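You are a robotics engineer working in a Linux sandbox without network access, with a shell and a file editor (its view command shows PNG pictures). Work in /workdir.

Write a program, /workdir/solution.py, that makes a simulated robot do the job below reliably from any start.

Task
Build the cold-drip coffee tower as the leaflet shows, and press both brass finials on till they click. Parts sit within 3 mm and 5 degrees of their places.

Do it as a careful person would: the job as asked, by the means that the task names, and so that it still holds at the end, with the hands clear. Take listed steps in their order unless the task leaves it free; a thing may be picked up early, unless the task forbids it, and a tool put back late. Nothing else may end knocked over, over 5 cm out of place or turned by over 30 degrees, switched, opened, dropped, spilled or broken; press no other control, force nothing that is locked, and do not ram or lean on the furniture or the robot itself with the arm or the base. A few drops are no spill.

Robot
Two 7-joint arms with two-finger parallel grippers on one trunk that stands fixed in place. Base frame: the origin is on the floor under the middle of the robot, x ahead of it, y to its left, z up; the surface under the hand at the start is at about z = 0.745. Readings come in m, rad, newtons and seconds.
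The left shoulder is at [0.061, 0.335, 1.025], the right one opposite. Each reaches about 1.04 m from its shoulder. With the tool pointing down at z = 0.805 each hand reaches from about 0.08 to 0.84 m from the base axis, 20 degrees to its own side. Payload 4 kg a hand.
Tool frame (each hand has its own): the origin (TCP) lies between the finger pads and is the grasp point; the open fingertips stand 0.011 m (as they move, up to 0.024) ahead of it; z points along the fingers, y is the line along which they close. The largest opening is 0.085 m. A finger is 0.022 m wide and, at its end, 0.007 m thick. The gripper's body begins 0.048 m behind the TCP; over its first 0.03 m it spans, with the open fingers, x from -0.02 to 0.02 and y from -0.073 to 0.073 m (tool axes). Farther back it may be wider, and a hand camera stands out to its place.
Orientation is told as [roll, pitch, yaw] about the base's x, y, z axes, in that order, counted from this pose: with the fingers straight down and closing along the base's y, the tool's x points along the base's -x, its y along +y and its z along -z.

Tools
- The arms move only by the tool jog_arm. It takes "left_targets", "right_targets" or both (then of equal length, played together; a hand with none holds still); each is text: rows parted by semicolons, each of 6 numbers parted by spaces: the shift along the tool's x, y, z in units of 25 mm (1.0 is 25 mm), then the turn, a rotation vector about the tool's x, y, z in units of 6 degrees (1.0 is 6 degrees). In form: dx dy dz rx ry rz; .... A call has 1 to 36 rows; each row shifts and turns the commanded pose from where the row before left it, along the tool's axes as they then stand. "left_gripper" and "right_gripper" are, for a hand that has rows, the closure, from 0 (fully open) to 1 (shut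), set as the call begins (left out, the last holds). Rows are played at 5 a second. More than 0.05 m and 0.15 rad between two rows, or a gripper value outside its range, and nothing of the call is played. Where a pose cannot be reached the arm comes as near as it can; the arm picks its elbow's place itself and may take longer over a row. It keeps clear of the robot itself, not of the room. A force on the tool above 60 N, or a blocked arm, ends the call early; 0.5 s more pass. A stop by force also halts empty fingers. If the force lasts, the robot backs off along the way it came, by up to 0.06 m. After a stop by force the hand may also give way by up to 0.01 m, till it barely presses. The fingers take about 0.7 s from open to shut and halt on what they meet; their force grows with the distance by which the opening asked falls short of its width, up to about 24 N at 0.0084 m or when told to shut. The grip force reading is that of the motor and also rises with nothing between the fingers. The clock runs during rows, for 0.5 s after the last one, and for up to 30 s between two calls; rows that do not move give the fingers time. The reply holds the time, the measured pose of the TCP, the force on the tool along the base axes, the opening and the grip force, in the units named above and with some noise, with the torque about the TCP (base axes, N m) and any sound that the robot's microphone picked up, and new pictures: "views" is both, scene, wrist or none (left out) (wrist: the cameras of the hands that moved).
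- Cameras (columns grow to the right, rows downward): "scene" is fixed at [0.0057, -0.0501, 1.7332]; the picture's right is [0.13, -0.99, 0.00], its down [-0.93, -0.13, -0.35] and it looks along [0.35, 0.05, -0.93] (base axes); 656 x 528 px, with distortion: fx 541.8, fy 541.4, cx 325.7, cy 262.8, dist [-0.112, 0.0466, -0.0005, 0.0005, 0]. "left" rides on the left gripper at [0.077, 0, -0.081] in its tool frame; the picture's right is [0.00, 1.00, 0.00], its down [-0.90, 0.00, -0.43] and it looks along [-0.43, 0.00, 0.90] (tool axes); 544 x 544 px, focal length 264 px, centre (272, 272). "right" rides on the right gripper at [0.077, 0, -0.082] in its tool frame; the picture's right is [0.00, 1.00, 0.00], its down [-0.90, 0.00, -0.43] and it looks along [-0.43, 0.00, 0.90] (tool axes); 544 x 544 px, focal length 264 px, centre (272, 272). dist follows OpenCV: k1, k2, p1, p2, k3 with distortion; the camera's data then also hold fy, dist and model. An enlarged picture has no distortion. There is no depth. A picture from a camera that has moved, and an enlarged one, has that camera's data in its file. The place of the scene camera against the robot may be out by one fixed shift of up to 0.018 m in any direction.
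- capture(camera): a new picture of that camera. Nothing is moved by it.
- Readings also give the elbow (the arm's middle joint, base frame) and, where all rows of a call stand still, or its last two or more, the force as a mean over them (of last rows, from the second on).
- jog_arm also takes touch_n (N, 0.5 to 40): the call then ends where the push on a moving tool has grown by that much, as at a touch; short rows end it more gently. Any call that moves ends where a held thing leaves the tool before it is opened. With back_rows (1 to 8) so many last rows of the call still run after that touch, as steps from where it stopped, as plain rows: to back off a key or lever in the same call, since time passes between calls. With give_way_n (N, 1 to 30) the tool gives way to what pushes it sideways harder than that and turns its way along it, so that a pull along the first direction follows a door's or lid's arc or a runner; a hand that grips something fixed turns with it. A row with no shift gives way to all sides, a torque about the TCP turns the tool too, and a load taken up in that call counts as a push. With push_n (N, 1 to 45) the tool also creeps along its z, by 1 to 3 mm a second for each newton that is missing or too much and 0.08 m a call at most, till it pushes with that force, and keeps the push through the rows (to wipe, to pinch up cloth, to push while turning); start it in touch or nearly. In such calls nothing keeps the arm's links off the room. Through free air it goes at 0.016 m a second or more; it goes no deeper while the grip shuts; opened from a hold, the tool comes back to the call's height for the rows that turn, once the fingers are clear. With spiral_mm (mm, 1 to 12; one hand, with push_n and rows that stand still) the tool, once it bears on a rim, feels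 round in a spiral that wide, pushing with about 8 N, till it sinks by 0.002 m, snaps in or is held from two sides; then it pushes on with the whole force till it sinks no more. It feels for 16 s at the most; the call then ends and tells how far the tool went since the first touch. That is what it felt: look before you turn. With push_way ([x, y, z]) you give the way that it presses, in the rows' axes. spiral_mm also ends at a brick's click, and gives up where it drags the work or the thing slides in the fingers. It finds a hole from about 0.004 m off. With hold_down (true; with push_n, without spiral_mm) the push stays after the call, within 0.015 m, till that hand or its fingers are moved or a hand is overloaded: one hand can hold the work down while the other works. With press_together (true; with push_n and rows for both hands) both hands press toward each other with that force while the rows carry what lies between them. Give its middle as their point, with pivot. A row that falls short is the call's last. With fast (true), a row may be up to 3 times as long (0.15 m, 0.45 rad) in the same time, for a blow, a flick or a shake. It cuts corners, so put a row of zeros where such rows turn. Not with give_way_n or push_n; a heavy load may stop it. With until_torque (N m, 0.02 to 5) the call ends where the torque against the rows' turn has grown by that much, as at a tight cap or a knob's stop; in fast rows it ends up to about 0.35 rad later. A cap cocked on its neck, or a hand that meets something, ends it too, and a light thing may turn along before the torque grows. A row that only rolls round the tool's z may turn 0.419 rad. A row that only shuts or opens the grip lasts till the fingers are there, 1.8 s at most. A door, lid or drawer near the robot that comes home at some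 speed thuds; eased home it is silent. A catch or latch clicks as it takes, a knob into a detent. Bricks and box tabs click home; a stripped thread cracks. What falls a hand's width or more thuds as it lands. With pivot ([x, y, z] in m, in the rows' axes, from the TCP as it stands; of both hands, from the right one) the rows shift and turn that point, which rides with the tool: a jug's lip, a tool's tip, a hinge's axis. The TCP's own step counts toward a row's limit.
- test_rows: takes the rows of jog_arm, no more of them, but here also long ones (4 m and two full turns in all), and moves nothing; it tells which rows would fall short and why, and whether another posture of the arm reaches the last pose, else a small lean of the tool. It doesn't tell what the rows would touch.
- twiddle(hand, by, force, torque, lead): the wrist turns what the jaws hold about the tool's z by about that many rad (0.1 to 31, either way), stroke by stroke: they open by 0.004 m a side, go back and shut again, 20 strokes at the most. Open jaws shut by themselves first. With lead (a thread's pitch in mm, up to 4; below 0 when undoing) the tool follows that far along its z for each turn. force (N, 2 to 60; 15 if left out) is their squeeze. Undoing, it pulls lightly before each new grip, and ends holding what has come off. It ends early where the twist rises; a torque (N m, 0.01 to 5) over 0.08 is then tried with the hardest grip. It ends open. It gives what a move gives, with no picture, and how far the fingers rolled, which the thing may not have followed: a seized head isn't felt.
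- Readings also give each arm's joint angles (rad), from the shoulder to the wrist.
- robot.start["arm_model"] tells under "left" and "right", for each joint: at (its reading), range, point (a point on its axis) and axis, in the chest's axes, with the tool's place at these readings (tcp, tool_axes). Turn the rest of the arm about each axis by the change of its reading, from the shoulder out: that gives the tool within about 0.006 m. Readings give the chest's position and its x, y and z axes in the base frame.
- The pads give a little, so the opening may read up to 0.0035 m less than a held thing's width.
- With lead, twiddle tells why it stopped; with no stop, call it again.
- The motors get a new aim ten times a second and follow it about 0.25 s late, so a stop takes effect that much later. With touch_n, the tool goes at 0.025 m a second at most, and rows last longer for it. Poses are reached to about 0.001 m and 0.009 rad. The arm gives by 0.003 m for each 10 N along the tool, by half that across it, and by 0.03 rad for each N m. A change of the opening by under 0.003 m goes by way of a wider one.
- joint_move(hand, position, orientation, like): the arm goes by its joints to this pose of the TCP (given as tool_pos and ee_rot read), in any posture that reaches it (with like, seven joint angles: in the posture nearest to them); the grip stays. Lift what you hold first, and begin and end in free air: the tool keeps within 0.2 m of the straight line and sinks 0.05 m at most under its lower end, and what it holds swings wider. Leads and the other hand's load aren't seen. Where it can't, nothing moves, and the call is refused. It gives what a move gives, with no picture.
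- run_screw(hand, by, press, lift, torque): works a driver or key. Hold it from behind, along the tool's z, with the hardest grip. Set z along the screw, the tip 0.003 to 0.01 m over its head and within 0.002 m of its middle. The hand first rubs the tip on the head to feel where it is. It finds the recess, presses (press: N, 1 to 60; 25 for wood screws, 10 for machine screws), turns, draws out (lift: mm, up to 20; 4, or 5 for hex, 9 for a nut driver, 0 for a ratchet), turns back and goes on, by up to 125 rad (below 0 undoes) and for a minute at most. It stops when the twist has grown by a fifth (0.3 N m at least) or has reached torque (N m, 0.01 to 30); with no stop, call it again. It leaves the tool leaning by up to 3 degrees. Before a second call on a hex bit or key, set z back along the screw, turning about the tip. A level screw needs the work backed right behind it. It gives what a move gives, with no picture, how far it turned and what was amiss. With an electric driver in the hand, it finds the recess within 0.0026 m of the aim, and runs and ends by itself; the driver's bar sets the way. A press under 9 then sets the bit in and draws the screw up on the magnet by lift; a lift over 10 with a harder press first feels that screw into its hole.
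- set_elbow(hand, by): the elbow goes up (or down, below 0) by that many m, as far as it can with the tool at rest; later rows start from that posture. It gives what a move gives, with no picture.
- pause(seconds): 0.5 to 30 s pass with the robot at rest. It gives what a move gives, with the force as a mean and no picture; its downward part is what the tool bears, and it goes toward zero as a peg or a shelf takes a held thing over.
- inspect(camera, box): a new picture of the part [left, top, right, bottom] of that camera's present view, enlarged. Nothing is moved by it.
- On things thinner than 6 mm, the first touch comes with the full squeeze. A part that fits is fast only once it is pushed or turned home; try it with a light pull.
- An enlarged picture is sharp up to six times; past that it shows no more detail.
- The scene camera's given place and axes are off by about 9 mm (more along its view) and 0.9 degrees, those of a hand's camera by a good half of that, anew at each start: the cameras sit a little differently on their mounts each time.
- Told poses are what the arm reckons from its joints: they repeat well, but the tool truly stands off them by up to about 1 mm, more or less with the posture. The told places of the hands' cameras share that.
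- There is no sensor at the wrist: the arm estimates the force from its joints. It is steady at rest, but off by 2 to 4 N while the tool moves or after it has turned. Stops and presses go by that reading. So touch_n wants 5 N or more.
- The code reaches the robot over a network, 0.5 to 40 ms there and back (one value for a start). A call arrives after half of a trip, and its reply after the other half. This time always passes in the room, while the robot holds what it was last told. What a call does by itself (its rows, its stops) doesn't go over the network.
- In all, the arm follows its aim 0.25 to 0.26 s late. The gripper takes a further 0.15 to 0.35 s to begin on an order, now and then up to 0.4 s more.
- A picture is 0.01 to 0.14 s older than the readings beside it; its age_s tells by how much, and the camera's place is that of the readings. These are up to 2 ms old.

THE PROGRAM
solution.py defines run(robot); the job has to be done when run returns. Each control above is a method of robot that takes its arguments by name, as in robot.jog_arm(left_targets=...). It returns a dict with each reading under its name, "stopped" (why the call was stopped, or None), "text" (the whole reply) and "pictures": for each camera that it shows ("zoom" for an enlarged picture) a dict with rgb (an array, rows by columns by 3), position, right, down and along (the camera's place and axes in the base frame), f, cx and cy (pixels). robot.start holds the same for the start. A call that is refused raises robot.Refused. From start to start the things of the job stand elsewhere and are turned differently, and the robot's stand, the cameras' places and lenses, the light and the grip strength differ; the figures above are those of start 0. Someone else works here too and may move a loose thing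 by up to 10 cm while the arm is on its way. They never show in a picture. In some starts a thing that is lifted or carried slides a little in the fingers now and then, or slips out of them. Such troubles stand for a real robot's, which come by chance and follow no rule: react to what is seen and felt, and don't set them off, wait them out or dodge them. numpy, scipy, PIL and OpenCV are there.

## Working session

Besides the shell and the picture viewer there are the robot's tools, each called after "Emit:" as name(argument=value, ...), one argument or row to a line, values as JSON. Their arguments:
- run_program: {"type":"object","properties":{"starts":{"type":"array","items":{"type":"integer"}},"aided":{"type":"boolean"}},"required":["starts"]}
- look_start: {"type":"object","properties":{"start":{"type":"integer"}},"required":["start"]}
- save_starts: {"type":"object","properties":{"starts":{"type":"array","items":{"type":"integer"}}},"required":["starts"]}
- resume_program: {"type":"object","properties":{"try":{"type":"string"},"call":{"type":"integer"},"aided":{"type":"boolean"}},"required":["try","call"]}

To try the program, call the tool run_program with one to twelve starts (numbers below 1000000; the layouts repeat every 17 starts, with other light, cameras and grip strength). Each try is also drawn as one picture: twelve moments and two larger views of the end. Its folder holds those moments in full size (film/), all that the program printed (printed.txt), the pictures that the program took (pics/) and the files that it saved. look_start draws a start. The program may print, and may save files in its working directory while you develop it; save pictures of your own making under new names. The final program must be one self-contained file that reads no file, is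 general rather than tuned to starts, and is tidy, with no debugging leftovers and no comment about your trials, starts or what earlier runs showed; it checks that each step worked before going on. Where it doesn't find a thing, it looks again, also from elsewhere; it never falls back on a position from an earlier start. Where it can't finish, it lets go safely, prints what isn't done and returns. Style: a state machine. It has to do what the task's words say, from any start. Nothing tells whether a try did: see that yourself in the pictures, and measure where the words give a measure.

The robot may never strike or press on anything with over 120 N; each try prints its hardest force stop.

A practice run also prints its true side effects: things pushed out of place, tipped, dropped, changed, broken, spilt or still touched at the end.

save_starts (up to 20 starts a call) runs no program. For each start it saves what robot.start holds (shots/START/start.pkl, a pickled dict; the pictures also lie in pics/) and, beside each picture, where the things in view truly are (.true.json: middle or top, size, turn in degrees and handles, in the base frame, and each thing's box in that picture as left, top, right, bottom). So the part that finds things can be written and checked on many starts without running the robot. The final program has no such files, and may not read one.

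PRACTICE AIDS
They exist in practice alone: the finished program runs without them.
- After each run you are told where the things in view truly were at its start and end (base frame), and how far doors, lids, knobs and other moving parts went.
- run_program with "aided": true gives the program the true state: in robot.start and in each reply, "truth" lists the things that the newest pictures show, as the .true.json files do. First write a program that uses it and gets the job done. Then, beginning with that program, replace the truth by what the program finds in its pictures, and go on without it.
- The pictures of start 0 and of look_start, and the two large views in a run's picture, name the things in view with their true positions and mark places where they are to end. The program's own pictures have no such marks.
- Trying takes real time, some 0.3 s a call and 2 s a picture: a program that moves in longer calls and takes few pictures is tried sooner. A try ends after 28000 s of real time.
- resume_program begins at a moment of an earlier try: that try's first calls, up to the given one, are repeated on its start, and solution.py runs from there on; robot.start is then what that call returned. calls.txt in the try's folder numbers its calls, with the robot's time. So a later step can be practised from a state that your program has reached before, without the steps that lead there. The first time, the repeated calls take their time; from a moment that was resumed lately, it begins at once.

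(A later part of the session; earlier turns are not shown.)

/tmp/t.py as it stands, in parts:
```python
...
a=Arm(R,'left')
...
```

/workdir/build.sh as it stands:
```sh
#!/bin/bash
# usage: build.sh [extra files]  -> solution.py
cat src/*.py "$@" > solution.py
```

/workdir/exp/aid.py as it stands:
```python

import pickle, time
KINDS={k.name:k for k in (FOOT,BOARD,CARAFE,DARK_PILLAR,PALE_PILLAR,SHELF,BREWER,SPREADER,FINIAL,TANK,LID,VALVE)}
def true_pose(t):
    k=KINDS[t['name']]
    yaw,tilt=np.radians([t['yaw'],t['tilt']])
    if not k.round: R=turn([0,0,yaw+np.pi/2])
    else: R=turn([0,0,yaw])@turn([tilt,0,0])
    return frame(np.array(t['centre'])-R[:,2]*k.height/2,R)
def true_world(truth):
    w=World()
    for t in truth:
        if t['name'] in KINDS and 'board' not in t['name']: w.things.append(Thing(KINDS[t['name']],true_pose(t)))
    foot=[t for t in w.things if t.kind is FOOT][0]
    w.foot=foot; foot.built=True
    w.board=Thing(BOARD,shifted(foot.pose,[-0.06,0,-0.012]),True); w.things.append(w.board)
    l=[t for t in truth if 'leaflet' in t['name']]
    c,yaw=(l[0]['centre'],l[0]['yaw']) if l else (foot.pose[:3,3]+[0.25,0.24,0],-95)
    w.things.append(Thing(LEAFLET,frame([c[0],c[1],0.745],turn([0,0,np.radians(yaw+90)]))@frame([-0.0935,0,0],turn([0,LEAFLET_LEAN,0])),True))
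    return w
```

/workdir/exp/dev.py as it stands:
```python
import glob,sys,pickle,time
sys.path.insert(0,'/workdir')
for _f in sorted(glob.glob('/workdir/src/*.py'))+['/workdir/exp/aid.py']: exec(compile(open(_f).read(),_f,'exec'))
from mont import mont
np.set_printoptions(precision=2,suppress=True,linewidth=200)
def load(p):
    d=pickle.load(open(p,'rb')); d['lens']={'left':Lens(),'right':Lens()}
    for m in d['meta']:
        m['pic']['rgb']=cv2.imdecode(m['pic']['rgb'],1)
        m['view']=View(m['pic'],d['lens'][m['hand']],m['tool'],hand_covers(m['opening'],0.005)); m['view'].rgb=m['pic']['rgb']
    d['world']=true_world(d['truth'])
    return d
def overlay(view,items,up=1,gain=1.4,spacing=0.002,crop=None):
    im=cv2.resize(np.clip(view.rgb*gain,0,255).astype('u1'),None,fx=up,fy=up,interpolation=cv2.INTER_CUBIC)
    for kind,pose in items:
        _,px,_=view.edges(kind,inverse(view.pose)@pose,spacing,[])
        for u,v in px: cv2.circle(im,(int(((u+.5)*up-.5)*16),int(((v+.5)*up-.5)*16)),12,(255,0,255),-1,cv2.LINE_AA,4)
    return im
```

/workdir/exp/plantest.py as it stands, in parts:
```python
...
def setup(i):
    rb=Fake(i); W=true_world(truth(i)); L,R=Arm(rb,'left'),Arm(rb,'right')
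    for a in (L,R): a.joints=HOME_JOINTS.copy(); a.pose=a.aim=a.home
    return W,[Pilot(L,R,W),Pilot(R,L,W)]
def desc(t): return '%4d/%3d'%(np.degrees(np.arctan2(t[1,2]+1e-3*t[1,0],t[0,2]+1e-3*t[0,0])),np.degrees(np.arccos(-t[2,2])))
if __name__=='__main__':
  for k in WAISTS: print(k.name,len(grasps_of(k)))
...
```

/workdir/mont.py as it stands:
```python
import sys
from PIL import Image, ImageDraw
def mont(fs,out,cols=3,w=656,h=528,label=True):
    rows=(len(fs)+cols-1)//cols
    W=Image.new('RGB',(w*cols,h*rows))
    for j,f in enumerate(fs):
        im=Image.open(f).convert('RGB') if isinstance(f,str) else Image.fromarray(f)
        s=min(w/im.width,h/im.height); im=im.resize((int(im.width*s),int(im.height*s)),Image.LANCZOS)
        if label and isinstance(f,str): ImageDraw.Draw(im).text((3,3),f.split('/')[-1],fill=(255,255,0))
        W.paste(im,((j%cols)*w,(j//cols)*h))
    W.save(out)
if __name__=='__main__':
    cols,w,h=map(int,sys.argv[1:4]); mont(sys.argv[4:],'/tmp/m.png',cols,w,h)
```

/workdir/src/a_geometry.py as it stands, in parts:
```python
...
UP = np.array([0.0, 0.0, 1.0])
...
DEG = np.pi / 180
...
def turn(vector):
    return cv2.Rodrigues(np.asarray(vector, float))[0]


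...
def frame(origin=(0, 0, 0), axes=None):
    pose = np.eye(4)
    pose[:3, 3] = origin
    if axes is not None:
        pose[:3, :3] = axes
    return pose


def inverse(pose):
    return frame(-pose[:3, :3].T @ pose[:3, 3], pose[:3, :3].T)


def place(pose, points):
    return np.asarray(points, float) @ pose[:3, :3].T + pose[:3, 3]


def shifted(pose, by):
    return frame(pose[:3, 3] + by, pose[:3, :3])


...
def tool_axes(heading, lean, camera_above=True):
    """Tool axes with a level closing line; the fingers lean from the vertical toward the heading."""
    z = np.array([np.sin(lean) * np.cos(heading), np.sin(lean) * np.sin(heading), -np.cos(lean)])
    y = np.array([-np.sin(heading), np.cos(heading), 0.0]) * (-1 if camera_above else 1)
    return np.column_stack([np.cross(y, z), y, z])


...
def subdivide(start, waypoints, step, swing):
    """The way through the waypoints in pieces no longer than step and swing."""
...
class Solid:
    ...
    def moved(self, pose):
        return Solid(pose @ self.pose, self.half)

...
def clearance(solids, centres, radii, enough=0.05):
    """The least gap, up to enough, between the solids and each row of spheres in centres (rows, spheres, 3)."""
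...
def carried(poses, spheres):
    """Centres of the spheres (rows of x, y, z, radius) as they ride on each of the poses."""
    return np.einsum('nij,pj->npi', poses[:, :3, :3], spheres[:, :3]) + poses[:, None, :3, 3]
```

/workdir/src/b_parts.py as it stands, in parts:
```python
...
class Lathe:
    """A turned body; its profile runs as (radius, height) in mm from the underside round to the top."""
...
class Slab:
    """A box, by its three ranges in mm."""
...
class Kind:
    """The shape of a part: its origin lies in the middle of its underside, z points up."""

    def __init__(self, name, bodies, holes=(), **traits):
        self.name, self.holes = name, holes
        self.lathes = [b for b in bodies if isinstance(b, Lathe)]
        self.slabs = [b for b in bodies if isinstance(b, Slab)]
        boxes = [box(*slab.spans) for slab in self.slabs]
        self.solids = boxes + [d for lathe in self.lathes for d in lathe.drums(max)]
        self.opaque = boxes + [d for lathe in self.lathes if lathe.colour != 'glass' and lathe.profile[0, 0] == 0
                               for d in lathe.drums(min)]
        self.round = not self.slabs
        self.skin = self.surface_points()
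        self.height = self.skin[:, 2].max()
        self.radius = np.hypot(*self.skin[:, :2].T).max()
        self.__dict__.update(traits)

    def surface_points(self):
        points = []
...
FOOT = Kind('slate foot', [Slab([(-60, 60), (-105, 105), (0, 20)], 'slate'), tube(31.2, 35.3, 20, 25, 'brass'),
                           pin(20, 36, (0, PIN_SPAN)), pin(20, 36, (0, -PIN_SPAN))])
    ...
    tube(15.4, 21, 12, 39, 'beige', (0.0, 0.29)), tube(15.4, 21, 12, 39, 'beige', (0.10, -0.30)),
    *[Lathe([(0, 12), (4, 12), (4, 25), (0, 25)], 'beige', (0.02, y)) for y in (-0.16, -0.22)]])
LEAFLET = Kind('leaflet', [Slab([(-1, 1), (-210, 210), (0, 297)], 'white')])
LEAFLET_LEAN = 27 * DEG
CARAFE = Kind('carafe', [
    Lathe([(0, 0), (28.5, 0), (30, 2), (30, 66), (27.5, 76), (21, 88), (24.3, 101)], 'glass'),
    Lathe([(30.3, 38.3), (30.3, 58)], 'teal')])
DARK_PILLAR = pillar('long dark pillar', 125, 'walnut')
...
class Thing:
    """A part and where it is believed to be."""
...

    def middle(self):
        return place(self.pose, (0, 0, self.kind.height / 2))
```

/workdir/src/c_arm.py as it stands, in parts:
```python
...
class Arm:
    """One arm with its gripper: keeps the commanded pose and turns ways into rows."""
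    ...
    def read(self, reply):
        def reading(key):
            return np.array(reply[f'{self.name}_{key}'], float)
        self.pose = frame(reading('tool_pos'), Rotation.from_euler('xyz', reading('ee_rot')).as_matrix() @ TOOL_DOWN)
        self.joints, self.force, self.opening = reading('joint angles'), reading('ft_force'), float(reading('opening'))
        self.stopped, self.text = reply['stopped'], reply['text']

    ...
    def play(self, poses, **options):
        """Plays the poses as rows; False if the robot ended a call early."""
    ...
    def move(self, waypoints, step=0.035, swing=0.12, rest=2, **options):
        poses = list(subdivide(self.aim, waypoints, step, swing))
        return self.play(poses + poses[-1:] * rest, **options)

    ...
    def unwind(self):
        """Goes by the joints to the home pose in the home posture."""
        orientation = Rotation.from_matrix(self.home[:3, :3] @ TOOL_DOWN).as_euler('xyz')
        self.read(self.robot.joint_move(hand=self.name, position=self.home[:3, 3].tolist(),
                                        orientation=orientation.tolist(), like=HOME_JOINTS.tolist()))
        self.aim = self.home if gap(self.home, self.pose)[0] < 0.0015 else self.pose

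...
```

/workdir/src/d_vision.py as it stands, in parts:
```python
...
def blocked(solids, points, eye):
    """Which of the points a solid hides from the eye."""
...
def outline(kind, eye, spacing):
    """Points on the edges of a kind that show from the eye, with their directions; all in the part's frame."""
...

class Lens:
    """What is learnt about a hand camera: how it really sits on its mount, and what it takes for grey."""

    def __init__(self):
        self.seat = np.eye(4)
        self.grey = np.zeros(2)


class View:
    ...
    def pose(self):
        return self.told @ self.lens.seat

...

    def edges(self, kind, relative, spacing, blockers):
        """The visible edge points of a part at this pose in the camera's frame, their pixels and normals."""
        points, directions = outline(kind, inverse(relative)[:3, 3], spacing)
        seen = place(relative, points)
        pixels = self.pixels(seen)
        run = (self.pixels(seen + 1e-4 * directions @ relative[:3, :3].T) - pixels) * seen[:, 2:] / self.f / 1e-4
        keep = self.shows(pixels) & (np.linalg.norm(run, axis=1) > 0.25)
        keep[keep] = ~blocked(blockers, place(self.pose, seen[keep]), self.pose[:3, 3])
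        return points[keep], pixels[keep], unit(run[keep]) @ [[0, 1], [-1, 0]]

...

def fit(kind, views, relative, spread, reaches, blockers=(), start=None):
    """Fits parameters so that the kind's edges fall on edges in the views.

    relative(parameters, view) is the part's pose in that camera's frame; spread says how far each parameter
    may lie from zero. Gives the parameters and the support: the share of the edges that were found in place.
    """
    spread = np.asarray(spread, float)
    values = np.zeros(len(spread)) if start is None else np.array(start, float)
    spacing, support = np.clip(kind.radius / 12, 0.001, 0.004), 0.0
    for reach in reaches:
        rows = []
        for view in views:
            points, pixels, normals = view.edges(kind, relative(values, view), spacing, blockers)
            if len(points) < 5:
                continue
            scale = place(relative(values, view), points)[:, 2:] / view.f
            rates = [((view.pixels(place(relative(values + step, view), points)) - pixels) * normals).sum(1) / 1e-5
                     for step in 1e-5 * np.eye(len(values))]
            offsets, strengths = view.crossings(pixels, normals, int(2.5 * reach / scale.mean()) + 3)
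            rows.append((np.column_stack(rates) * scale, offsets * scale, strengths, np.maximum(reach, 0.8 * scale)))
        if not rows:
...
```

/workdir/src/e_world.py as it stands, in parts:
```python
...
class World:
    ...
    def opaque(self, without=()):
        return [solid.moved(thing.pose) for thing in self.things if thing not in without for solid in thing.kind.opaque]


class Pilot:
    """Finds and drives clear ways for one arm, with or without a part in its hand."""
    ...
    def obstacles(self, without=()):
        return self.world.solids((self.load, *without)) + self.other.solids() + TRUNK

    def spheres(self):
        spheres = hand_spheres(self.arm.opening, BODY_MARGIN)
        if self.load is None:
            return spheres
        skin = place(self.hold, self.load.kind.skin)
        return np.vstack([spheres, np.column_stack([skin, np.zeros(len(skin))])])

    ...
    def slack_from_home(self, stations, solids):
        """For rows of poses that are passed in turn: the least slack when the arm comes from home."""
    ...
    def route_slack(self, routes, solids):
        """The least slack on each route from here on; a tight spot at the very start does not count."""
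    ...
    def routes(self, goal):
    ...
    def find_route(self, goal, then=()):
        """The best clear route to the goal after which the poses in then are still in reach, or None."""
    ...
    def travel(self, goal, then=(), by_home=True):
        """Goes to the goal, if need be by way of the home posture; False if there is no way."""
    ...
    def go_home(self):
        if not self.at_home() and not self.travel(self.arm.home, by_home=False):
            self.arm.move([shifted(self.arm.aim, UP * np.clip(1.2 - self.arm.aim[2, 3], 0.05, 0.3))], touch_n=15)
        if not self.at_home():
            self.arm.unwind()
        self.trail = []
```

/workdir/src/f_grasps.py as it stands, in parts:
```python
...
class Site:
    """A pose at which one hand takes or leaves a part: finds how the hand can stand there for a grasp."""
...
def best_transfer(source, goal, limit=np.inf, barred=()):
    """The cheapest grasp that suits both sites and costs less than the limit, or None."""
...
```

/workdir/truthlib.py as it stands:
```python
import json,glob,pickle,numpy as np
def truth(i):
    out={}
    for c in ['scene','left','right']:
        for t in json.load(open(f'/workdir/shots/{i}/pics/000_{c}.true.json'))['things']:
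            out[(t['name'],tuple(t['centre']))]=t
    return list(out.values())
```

View /tmp/m.png

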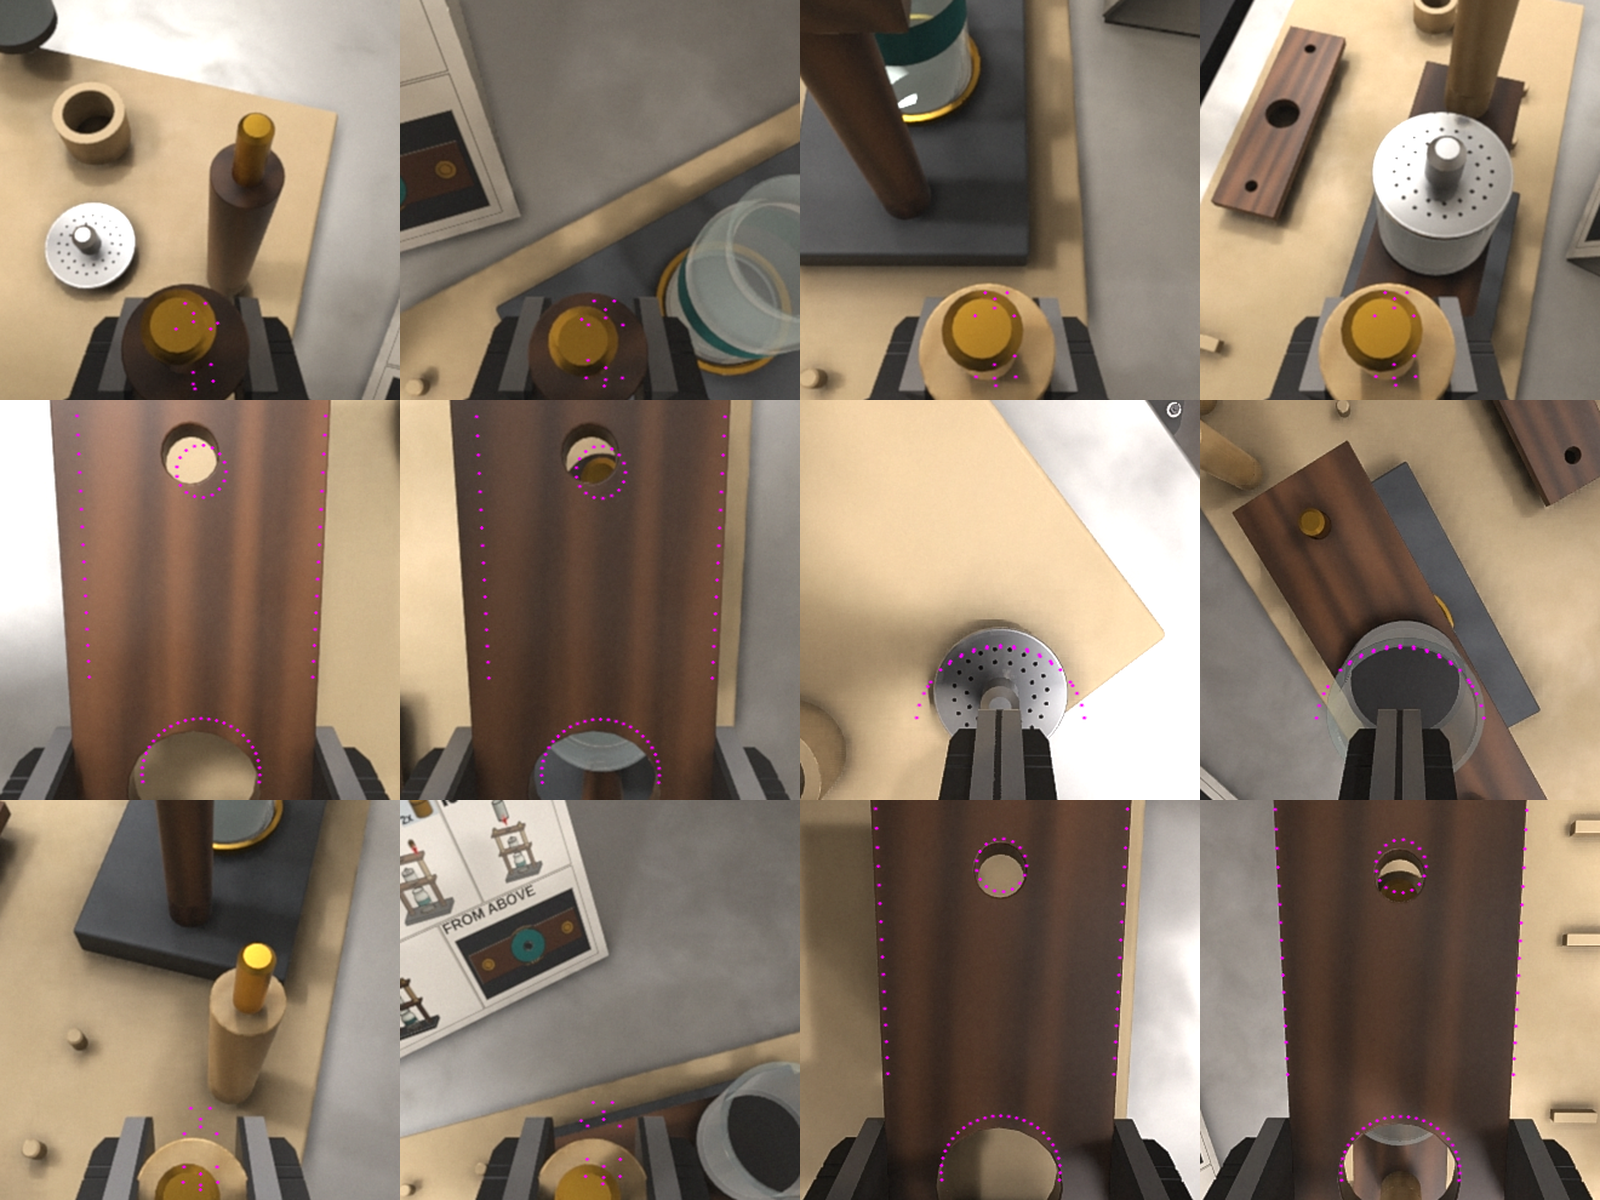

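```bash
cd /workdir
tail -12 runs/010_start14/calls.txt | tr '\n' ';'; tail -8 runs/010_start41/calls.txt | tr '\n' ';'; python - <<'E'
exec(open('/workdir/exp/plantest.py').read().split("if __name__")[0])
d=load('runs/010_start14/data.pkl'); m=d['meta'][-1]; print(m['label'],m['joints'],m['tool'][:3,3],desc(m['tool']))
W,P=setup(14); p=P[1]; a=p.arm; a.joints=m['joints']; a.pose=a.aim=m['tool']; a.opening=.024; a.reaches=lambda w:True
c=[t for t in W.things if t.kind is CARAFE][0]; c.pose=W.foot.pose@frame((0,0,.02))
D=sorted([t for t in W.things if t.kind is DARK_PILLAR],key=lambda t:t.pose[1,3]); D[0].pose=W.foot.pose@frame((0,.075,.02))
t=D[1]; T=W.foot.pose@frame((0,-.075,.02))
b=best_transfer(Site(p,t,t.pose,.04),Site(p,t,T,.036)); print(desc(b.take),desc(b.leave))
p.load,p.hold=t,m['hold']; goal=shifted(b.leave,UP*.036)
solids,sp=p.obstacles(),p.spheres()
R=p.routes(goal)
for r,s in zip(R,p.route_slack([[*r,b.leave] for r in R],solids)):
    w=subdivide(a.aim,r,.02,.1); print(len(w),round(clearance(solids,carried(w,sp),sp[:,3],.04).min()*1000),round(s,2),end=' | ')
print(p.find_route(goal,[b.leave]) is not None)
d=load('runs/010_start41/data.pkl'); m=d['meta'][-1]; print(m['label'],m['tool'][:3,3])
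E
```

```text
61 123.5 s jog_arm;62 125.2 s jog_arm;63 125.2 s inspect;64 127.7 s jog_arm;65 127.9 s test_rows;66 130.4 s jog_arm;67 130.4 s inspect;68 132.2 s jog_arm;69 134.3 s jog_arm;70 136.1 s jog_arm;71 136.1 s inspect;72 151.5 s jog_arm;194 347.6 s jog_arm;195 347.6 s inspect;196 349.4 s jog_arm;197 351.5 s jog_arm;198 353.2 s jog_arm;199 353.2 s inspect;200 353.3 s test_rows;201 355.2 s jog_arm;held [ 0.89  0.8  -0.42  1.58 -1.67 -0.85  1.19] [0.48 0.19 0.9 ]   15/ 45
  14/ 45   90/ 45
16 -27 0.01 | 18 -27 0.05 | 48 1 -5.96 | 26 -29 -1.56 | 23 -4 -0.15 | 50 1 -5.99 | 20 -23 0.05 | 50 -5 -6.06 | 25 -8 -0.17 | 52 -5 -6.09 | 33 -6 -1.93 | 24 -5 0.64 | 52 9 -5.98 | 32 -10 -1.72 | 26 -5 -2.22 | 52 9 -6.01 | 24 -6 -2.22 | 52 -3 -6.08 | 26 -8 -2.22 | 52 -3 -6.1 | 34 -6 -2.03 | 32 10 -1.73 | 59 10 -6.01 | 40 10 -2.41 | 34 10 -1.91 | 59 10 -6.04 | 32 21 -2.22 | 59 21 -6.1 | 34 21 -2.22 | 59 21 -6.13 | 42 21 -3.52 | 43 0 -2.57 | 70 0 -6.03 | 51 0 -4.45 | 45 0 -2.72 | 70 0 -6.05 | 42 21 -3.46 | 69 21 -6.11 | 44 21 -4.83 | 69 21 -6.14 | 52 21 -5.57 | False
held [ 0.49 -0.24  0.87]
```

```bash
cd /workdir && cat > /tmp/fix2.py <<'E'
exec(open('/workdir/exp/dev.py').read())
d=load('runs/009_start7/data.pkl'); B=d['world'].board.pose
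V=[m['view'] for m in d['meta'] if m['step']>=9 and m['label'] in('pre','after','hover')]
res=[]
for a,b in itertools.product((12,15,18,20,22),(3,4,5)):
  for y in (125-45,125+45,-125+45,-125-45):
    K=Kind('x',[Slab([(-a,a),(-b,b),(12,24)],'')])
    p,s=fit(K,V,lambda p,v: inverse(v.pose)@B@frame([-.1+p[0],y/1000+p[1],0]),[.005,.01],[.006,.003,.001,.0006],d['world'].opaque([t for t in d['world'].things if t.kind is not FOOT]))
    res.append((round(s,2),a,b,y,p*1000))
for r in sorted(res,key=lambda r:-r[0])[:8]: print(r)
m=[m for m in d['meta'] if m['step']==12 and m['label']=='hover'][0]
K=Kind('x',[Slab([(-115,-85),(y-3,y+3),(12,24)],'') for y in (80,170,-80,-170)]+[Lathe([(0,12),(4,12),(4,25),(0,25)],'',(0.105,y)) for y in (.16,.22,-.16,-.22)])
m2=[m for m in d['meta'] if m['step']==6 and m['label']=='pre'][0]
mont([overlay(m['view'],[(K,B)],2,1.4,.004)[:700,150:850],overlay(m2['view'],[(K,B)],2,1.4,.004)[100:800,:700]],'/tmp/m.png',2,600,600)
E
python /tmp/fix2.py
```

```text
(0.43, 18, 4, -170, array([ 4.57, -1.06]))
(0.43, 20, 4, -170, array([ 3.72, -1.04]))
(0.42, 15, 4, -170, array([ 4.86, -1.16]))
(0.42, 22, 4, -170, array([ 6.3 , -0.98]))
(0.41, 15, 3, -80, array([5.96, 0.67]))
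(0.41, 18, 3, -80, array([3.39, 0.5 ]))
(0.4, 12, 3, -80, array([3.5 , 0.41]))
(0.39, 12, 4, -170, array([ 6.88, -1.25]))
```

View /tmp/m.png

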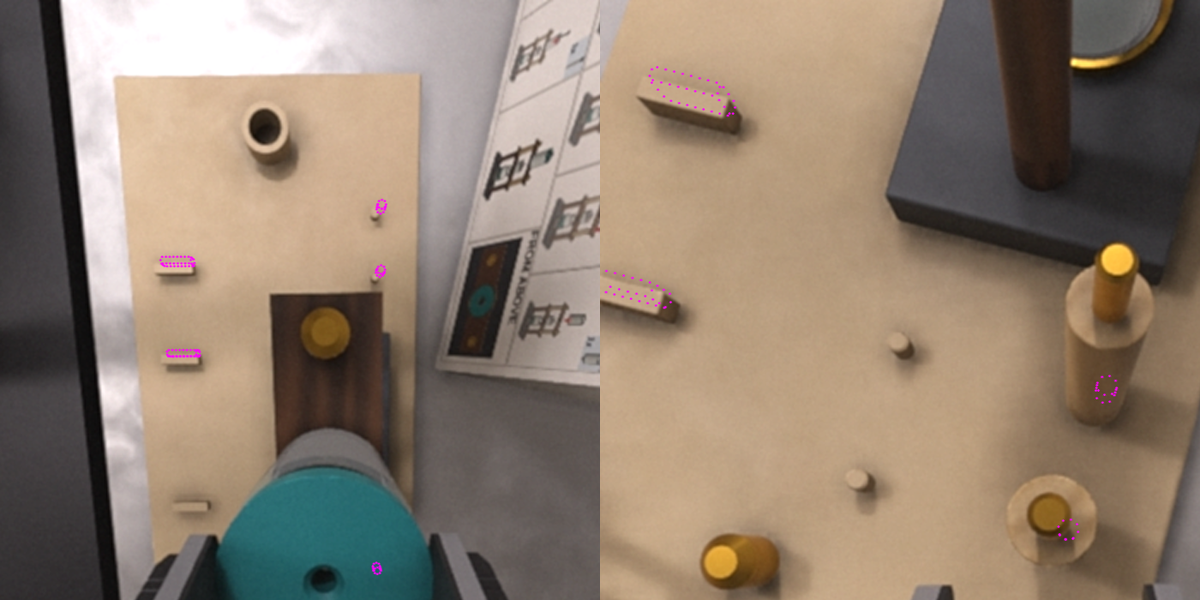

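```bash
cd /workdir && python - <<'E'
s=open('src/b_parts.py').read()
s=s.replace('''    *[Lathe([(0, 12), (4, 12), (4, 25), (0, 25)], 'beige', (0.02, y)) for y in (-0.16, -0.22)]])
LEAFLET = Kind('leaflet', [Slab([(-1, 1), (-210, 210), (0, 297)], 'white')])
LEAFLET_LEAN = 27 * DEG
''','''    *[Slab([(-118, -82), (y - 4, y + 4), (12, 24)], 'beige') for y in (-170, -80, 80, 170)],
    *[Lathe([(0, 12), (4, 12), (4, 25), (0, 25)], 'beige', at)
      for at in [(0.02, -0.16), (0.02, -0.22), (0.105, -0.16), (0.105, -0.22), (0.105, 0.16), (0.105, 0.22)]]])
LEAFLET = Kind('leaflet', [Slab([(-148.5, 148.5), (-210, 210), (0, 2)], 'white')])
LEAFLET_SLOPE = 63 * DEG
''')
s=s.replace("def __init__(self, name, bodies, holes=(), **traits):","def __init__(self, name, bodies, holes=()):").replace("        self.__dict__.update(traits)\n","")
s=s.replace("        self.radius = np.hypot(*self.skin[:, :2].T).max()\n","        self.radius = np.hypot(*self.skin[:, :2].T).max()\n        self.middle = UP * self.height / 2\n        self.extent = np.linalg.norm(self.skin - self.middle, axis=1).max()\n")
s=s.replace("return place(self.pose, (0, 0, self.kind.height / 2))","return place(self.pose, self.kind.middle)")
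open('src/b_parts.py','w').write(s)

s=open('exp/aid.py').read()
s=s.replace("@frame([-0.0935,0,0],turn([0,LEAFLET_LEAN,0])),True))","@frame([-0.0935,0,0],turn([0,-LEAFLET_SLOPE,0]))@frame([0.1485,0,0]),True))")
open('exp/aid.py','w').write(s)

s=open('src/d_vision.py').read()
s=s.replace('''class Lens:''','''def group_outline(members, eye, spacing):
    """The same for several things, whose poses and the eye are given in one frame; they may hide each other."""
    edges = []
    for thing in members:
        points, directions = outline(thing.kind, place(inverse(thing.pose), eye), spacing)
        points = place(thing.pose, points)
        seen = ~blocked([solid for other in members if other is not thing for solid in other.opaque()], points, eye)
        edges.append((points[seen], directions[seen] @ thing.pose[:3, :3].T))
    return tuple(np.concatenate(column) for column in zip(*edges))


class Lens:''')
s=s.replace('''    def edges(self, kind, relative, spacing, blockers):
        """The visible edge points of a part at this pose in the camera's frame, their pixels and normals."""
        points, directions = outline(kind, inverse(relative)[:3, 3], spacing)''','''    def edges(self, model, relative, spacing, blockers):
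        """The visible edge points of a kind, or of a list of things, at this pose in the camera's frame.

        Also gives their pixels and their normals in the picture.
        """
        trace = outline if isinstance(model, Kind) else group_outline
        points, directions = trace(model, inverse(relative)[:3, 3], spacing)''')
s=s.replace('''def fit(kind, views, relative, spread, reaches, blockers=(), start=None):
    """Fits parameters so that the kind's edges fall on edges in the views.''','''def fit(model, views, relative, spread, reaches, blockers=(), start=None):
    """Fits parameters so that the model's edges fall on edges in the views.''')
s=s.replace("spacing, support = np.clip(kind.radius / 12, 0.001, 0.004), 0.0","spacing, support = np.clip(model.radius / 12, 0.001, 0.004) if isinstance(model, Kind) else 0.003, 0.0")
s=s.replace("view.edges(kind, relative(values, view), spacing, blockers)","view.edges(model, relative(values, view), spacing, blockers)")
open('src/d_vision.py','w').write(s)
s=open('src/b_parts.py').read()
s=s.replace('''    def middle(self):''','''    def opaque(self):
        return [solid.moved(self.pose) for solid in self.kind.opaque]

    def middle(self):''')
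open('src/b_parts.py','w').write(s)
s=open('src/e_world.py').read()
s=s.replace("return [solid.moved(thing.pose) for thing in self.things if thing not in without for solid in thing.kind.opaque]","return [solid for thing in self.things if thing not in without for solid in thing.opaque()]")
open('src/e_world.py','w').write(s)
E
cat > exp/gather2.py <<'E'
def run(robot):
    W=true_world(robot.start['truth'])
    L,R=Arm(robot,'left'),Arm(robot,'right')
    P={'left':Pilot(L,R,W),'right':Pilot(R,L,W)}
    meta=[]; log=open('log.txt','w'); truth={}
    def snap(a,label,box,**kw):
        r=robot.inspect(camera=a.name,box=[int(v) for v in box]); p=dict(r['pictures']['zoom'])
        p['rgb']=cv2.imencode('.png',p['rgb'])[1]
        for t in r.get('truth',[]): truth[(t['name'],tuple(np.round(t['centre'],2)))]=t
        meta.append(dict(label=label,hand=a.name,pic=p,tool=a.pose,joints=a.joints,opening=a.opening,**kw))
    def viewpose(target,heading,lean,dist,above=True):
        R=tool_axes(heading*DEG,lean*DEG,above)
        return frame(np.array(target)-R@(np.array([0.077,0,-0.081])+dist*np.array([-0.17,0,0.985])),R)
    def look(p,target,size,wish,label,**kw):
        s=1 if p.arm.name=='left' else -1
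        c=[(abs(h-wish[0])/60+abs(l-wish[1])/15+(d-wish[2])/0.06,s*h,l,d) for h in range(-135,91,15) for l in range(0,61,10) for d in wish[2]+np.array([0,0.04,0.09])]
        c.sort(); c=c[:150]
        poses=np.array([viewpose(target,*x[1:]) for x in c]); sp=p.spheres()
        ok=clearance(p.obstacles(),carried(poses,sp),sp[:,3])>0.015
        idx=np.flatnonzero(ok); sl=p.slack_from_home(poses[idx][:,None],p.obstacles()); cost=np.array([x[0] for x in c])[idx]+2*(1-sl); idx=idx[np.argsort(cost)][sl[np.argsort(cost)]>0.1]
        for i in idx[:4]:
            if p.travel(poses[i]):
                print(label,wish,np.round(c[i],2),file=log)
                h=min(200,max(46,size*264/c[i][3])); snap(p.arm,label,[272-h,200-h,272+h,200+h],**kw); return
            print('no way',label,np.round(c[i],2),file=log)
        print('no view',label,wish,file=log)
    for p in P.values():
        a=p.arm; a.move([shifted(a.aim,[0,0,max(0,1.12-a.aim[2,3])])]); a.unwind(); a.play([a.aim]*2)
    B=W.board.pose[:3,3]
    W.things.append(Thing(Kind('blanket',[Slab([(-250,350),(-640,640),(0,165)],'')]),W.board.pose))
    for p in P.values(): snap(p.arm,'home',[0,0,544,544])
    for p in P.values():
        s=1 if p.arm.name=='left' else -1
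        for dx,dy,heading,lean in [(0.02,0.42,0,0),(0.05,0.36,0,40),(0.02,0.22,0,10),(0.05,0.10,-30,30)]:
            look(p,B+[dx,s*dy,0.015],0.31,(heading,lean,0.46),'survey')
        for wish in [(-30,40,0.33),(-105,30,0.31),(-120,0,0.29),(30,10,0.29)]:
            look(p,W.foot.middle(),0.17,wish,'calib')
        p.go_home()
    for t in robot.start['truth']: truth.setdefault((t['name'],tuple(np.round(t['centre'],2))),t)
    pickle.dump(dict(meta=meta,truth=list(truth.values())),open('data.pkl','wb'))
E
./build.sh exp/aid.py exp/gather2.py; python - <<'E'
import sys; sys.path.insert(0,'/workdir')
import pickle
from truthlib import truth
for i in range(17): print(i,len(truth(i)),[ (t['name'][-6:],t['tilt']) for t in truth(i) if t['tilt']>3],end='; ')
E
```

```text
0 16 []; 1 16 [('linder', 90)]; 2 16 [('finial', 90)]; 3 16 [('carafe', 90)]; 4 16 []; 5 16 [('nk lid', 15)]; 6 16 []; 7 16 []; 8 16 [('linder', 90)]; 9 16 [('r tank', 90), ('finial', 90)]; 10 16 [('carafe', 90), ('r tank', 90)]; 11 16 [('finial', 89)]; 12 16 []; 13 16 [('nk lid', 19), ('finial', 180)]; 14 16 []; 15 16 []; 16 16 [('linder', 90), ('r tank', 90), ('nk lid', 17), ('finial', 89)]; 
```

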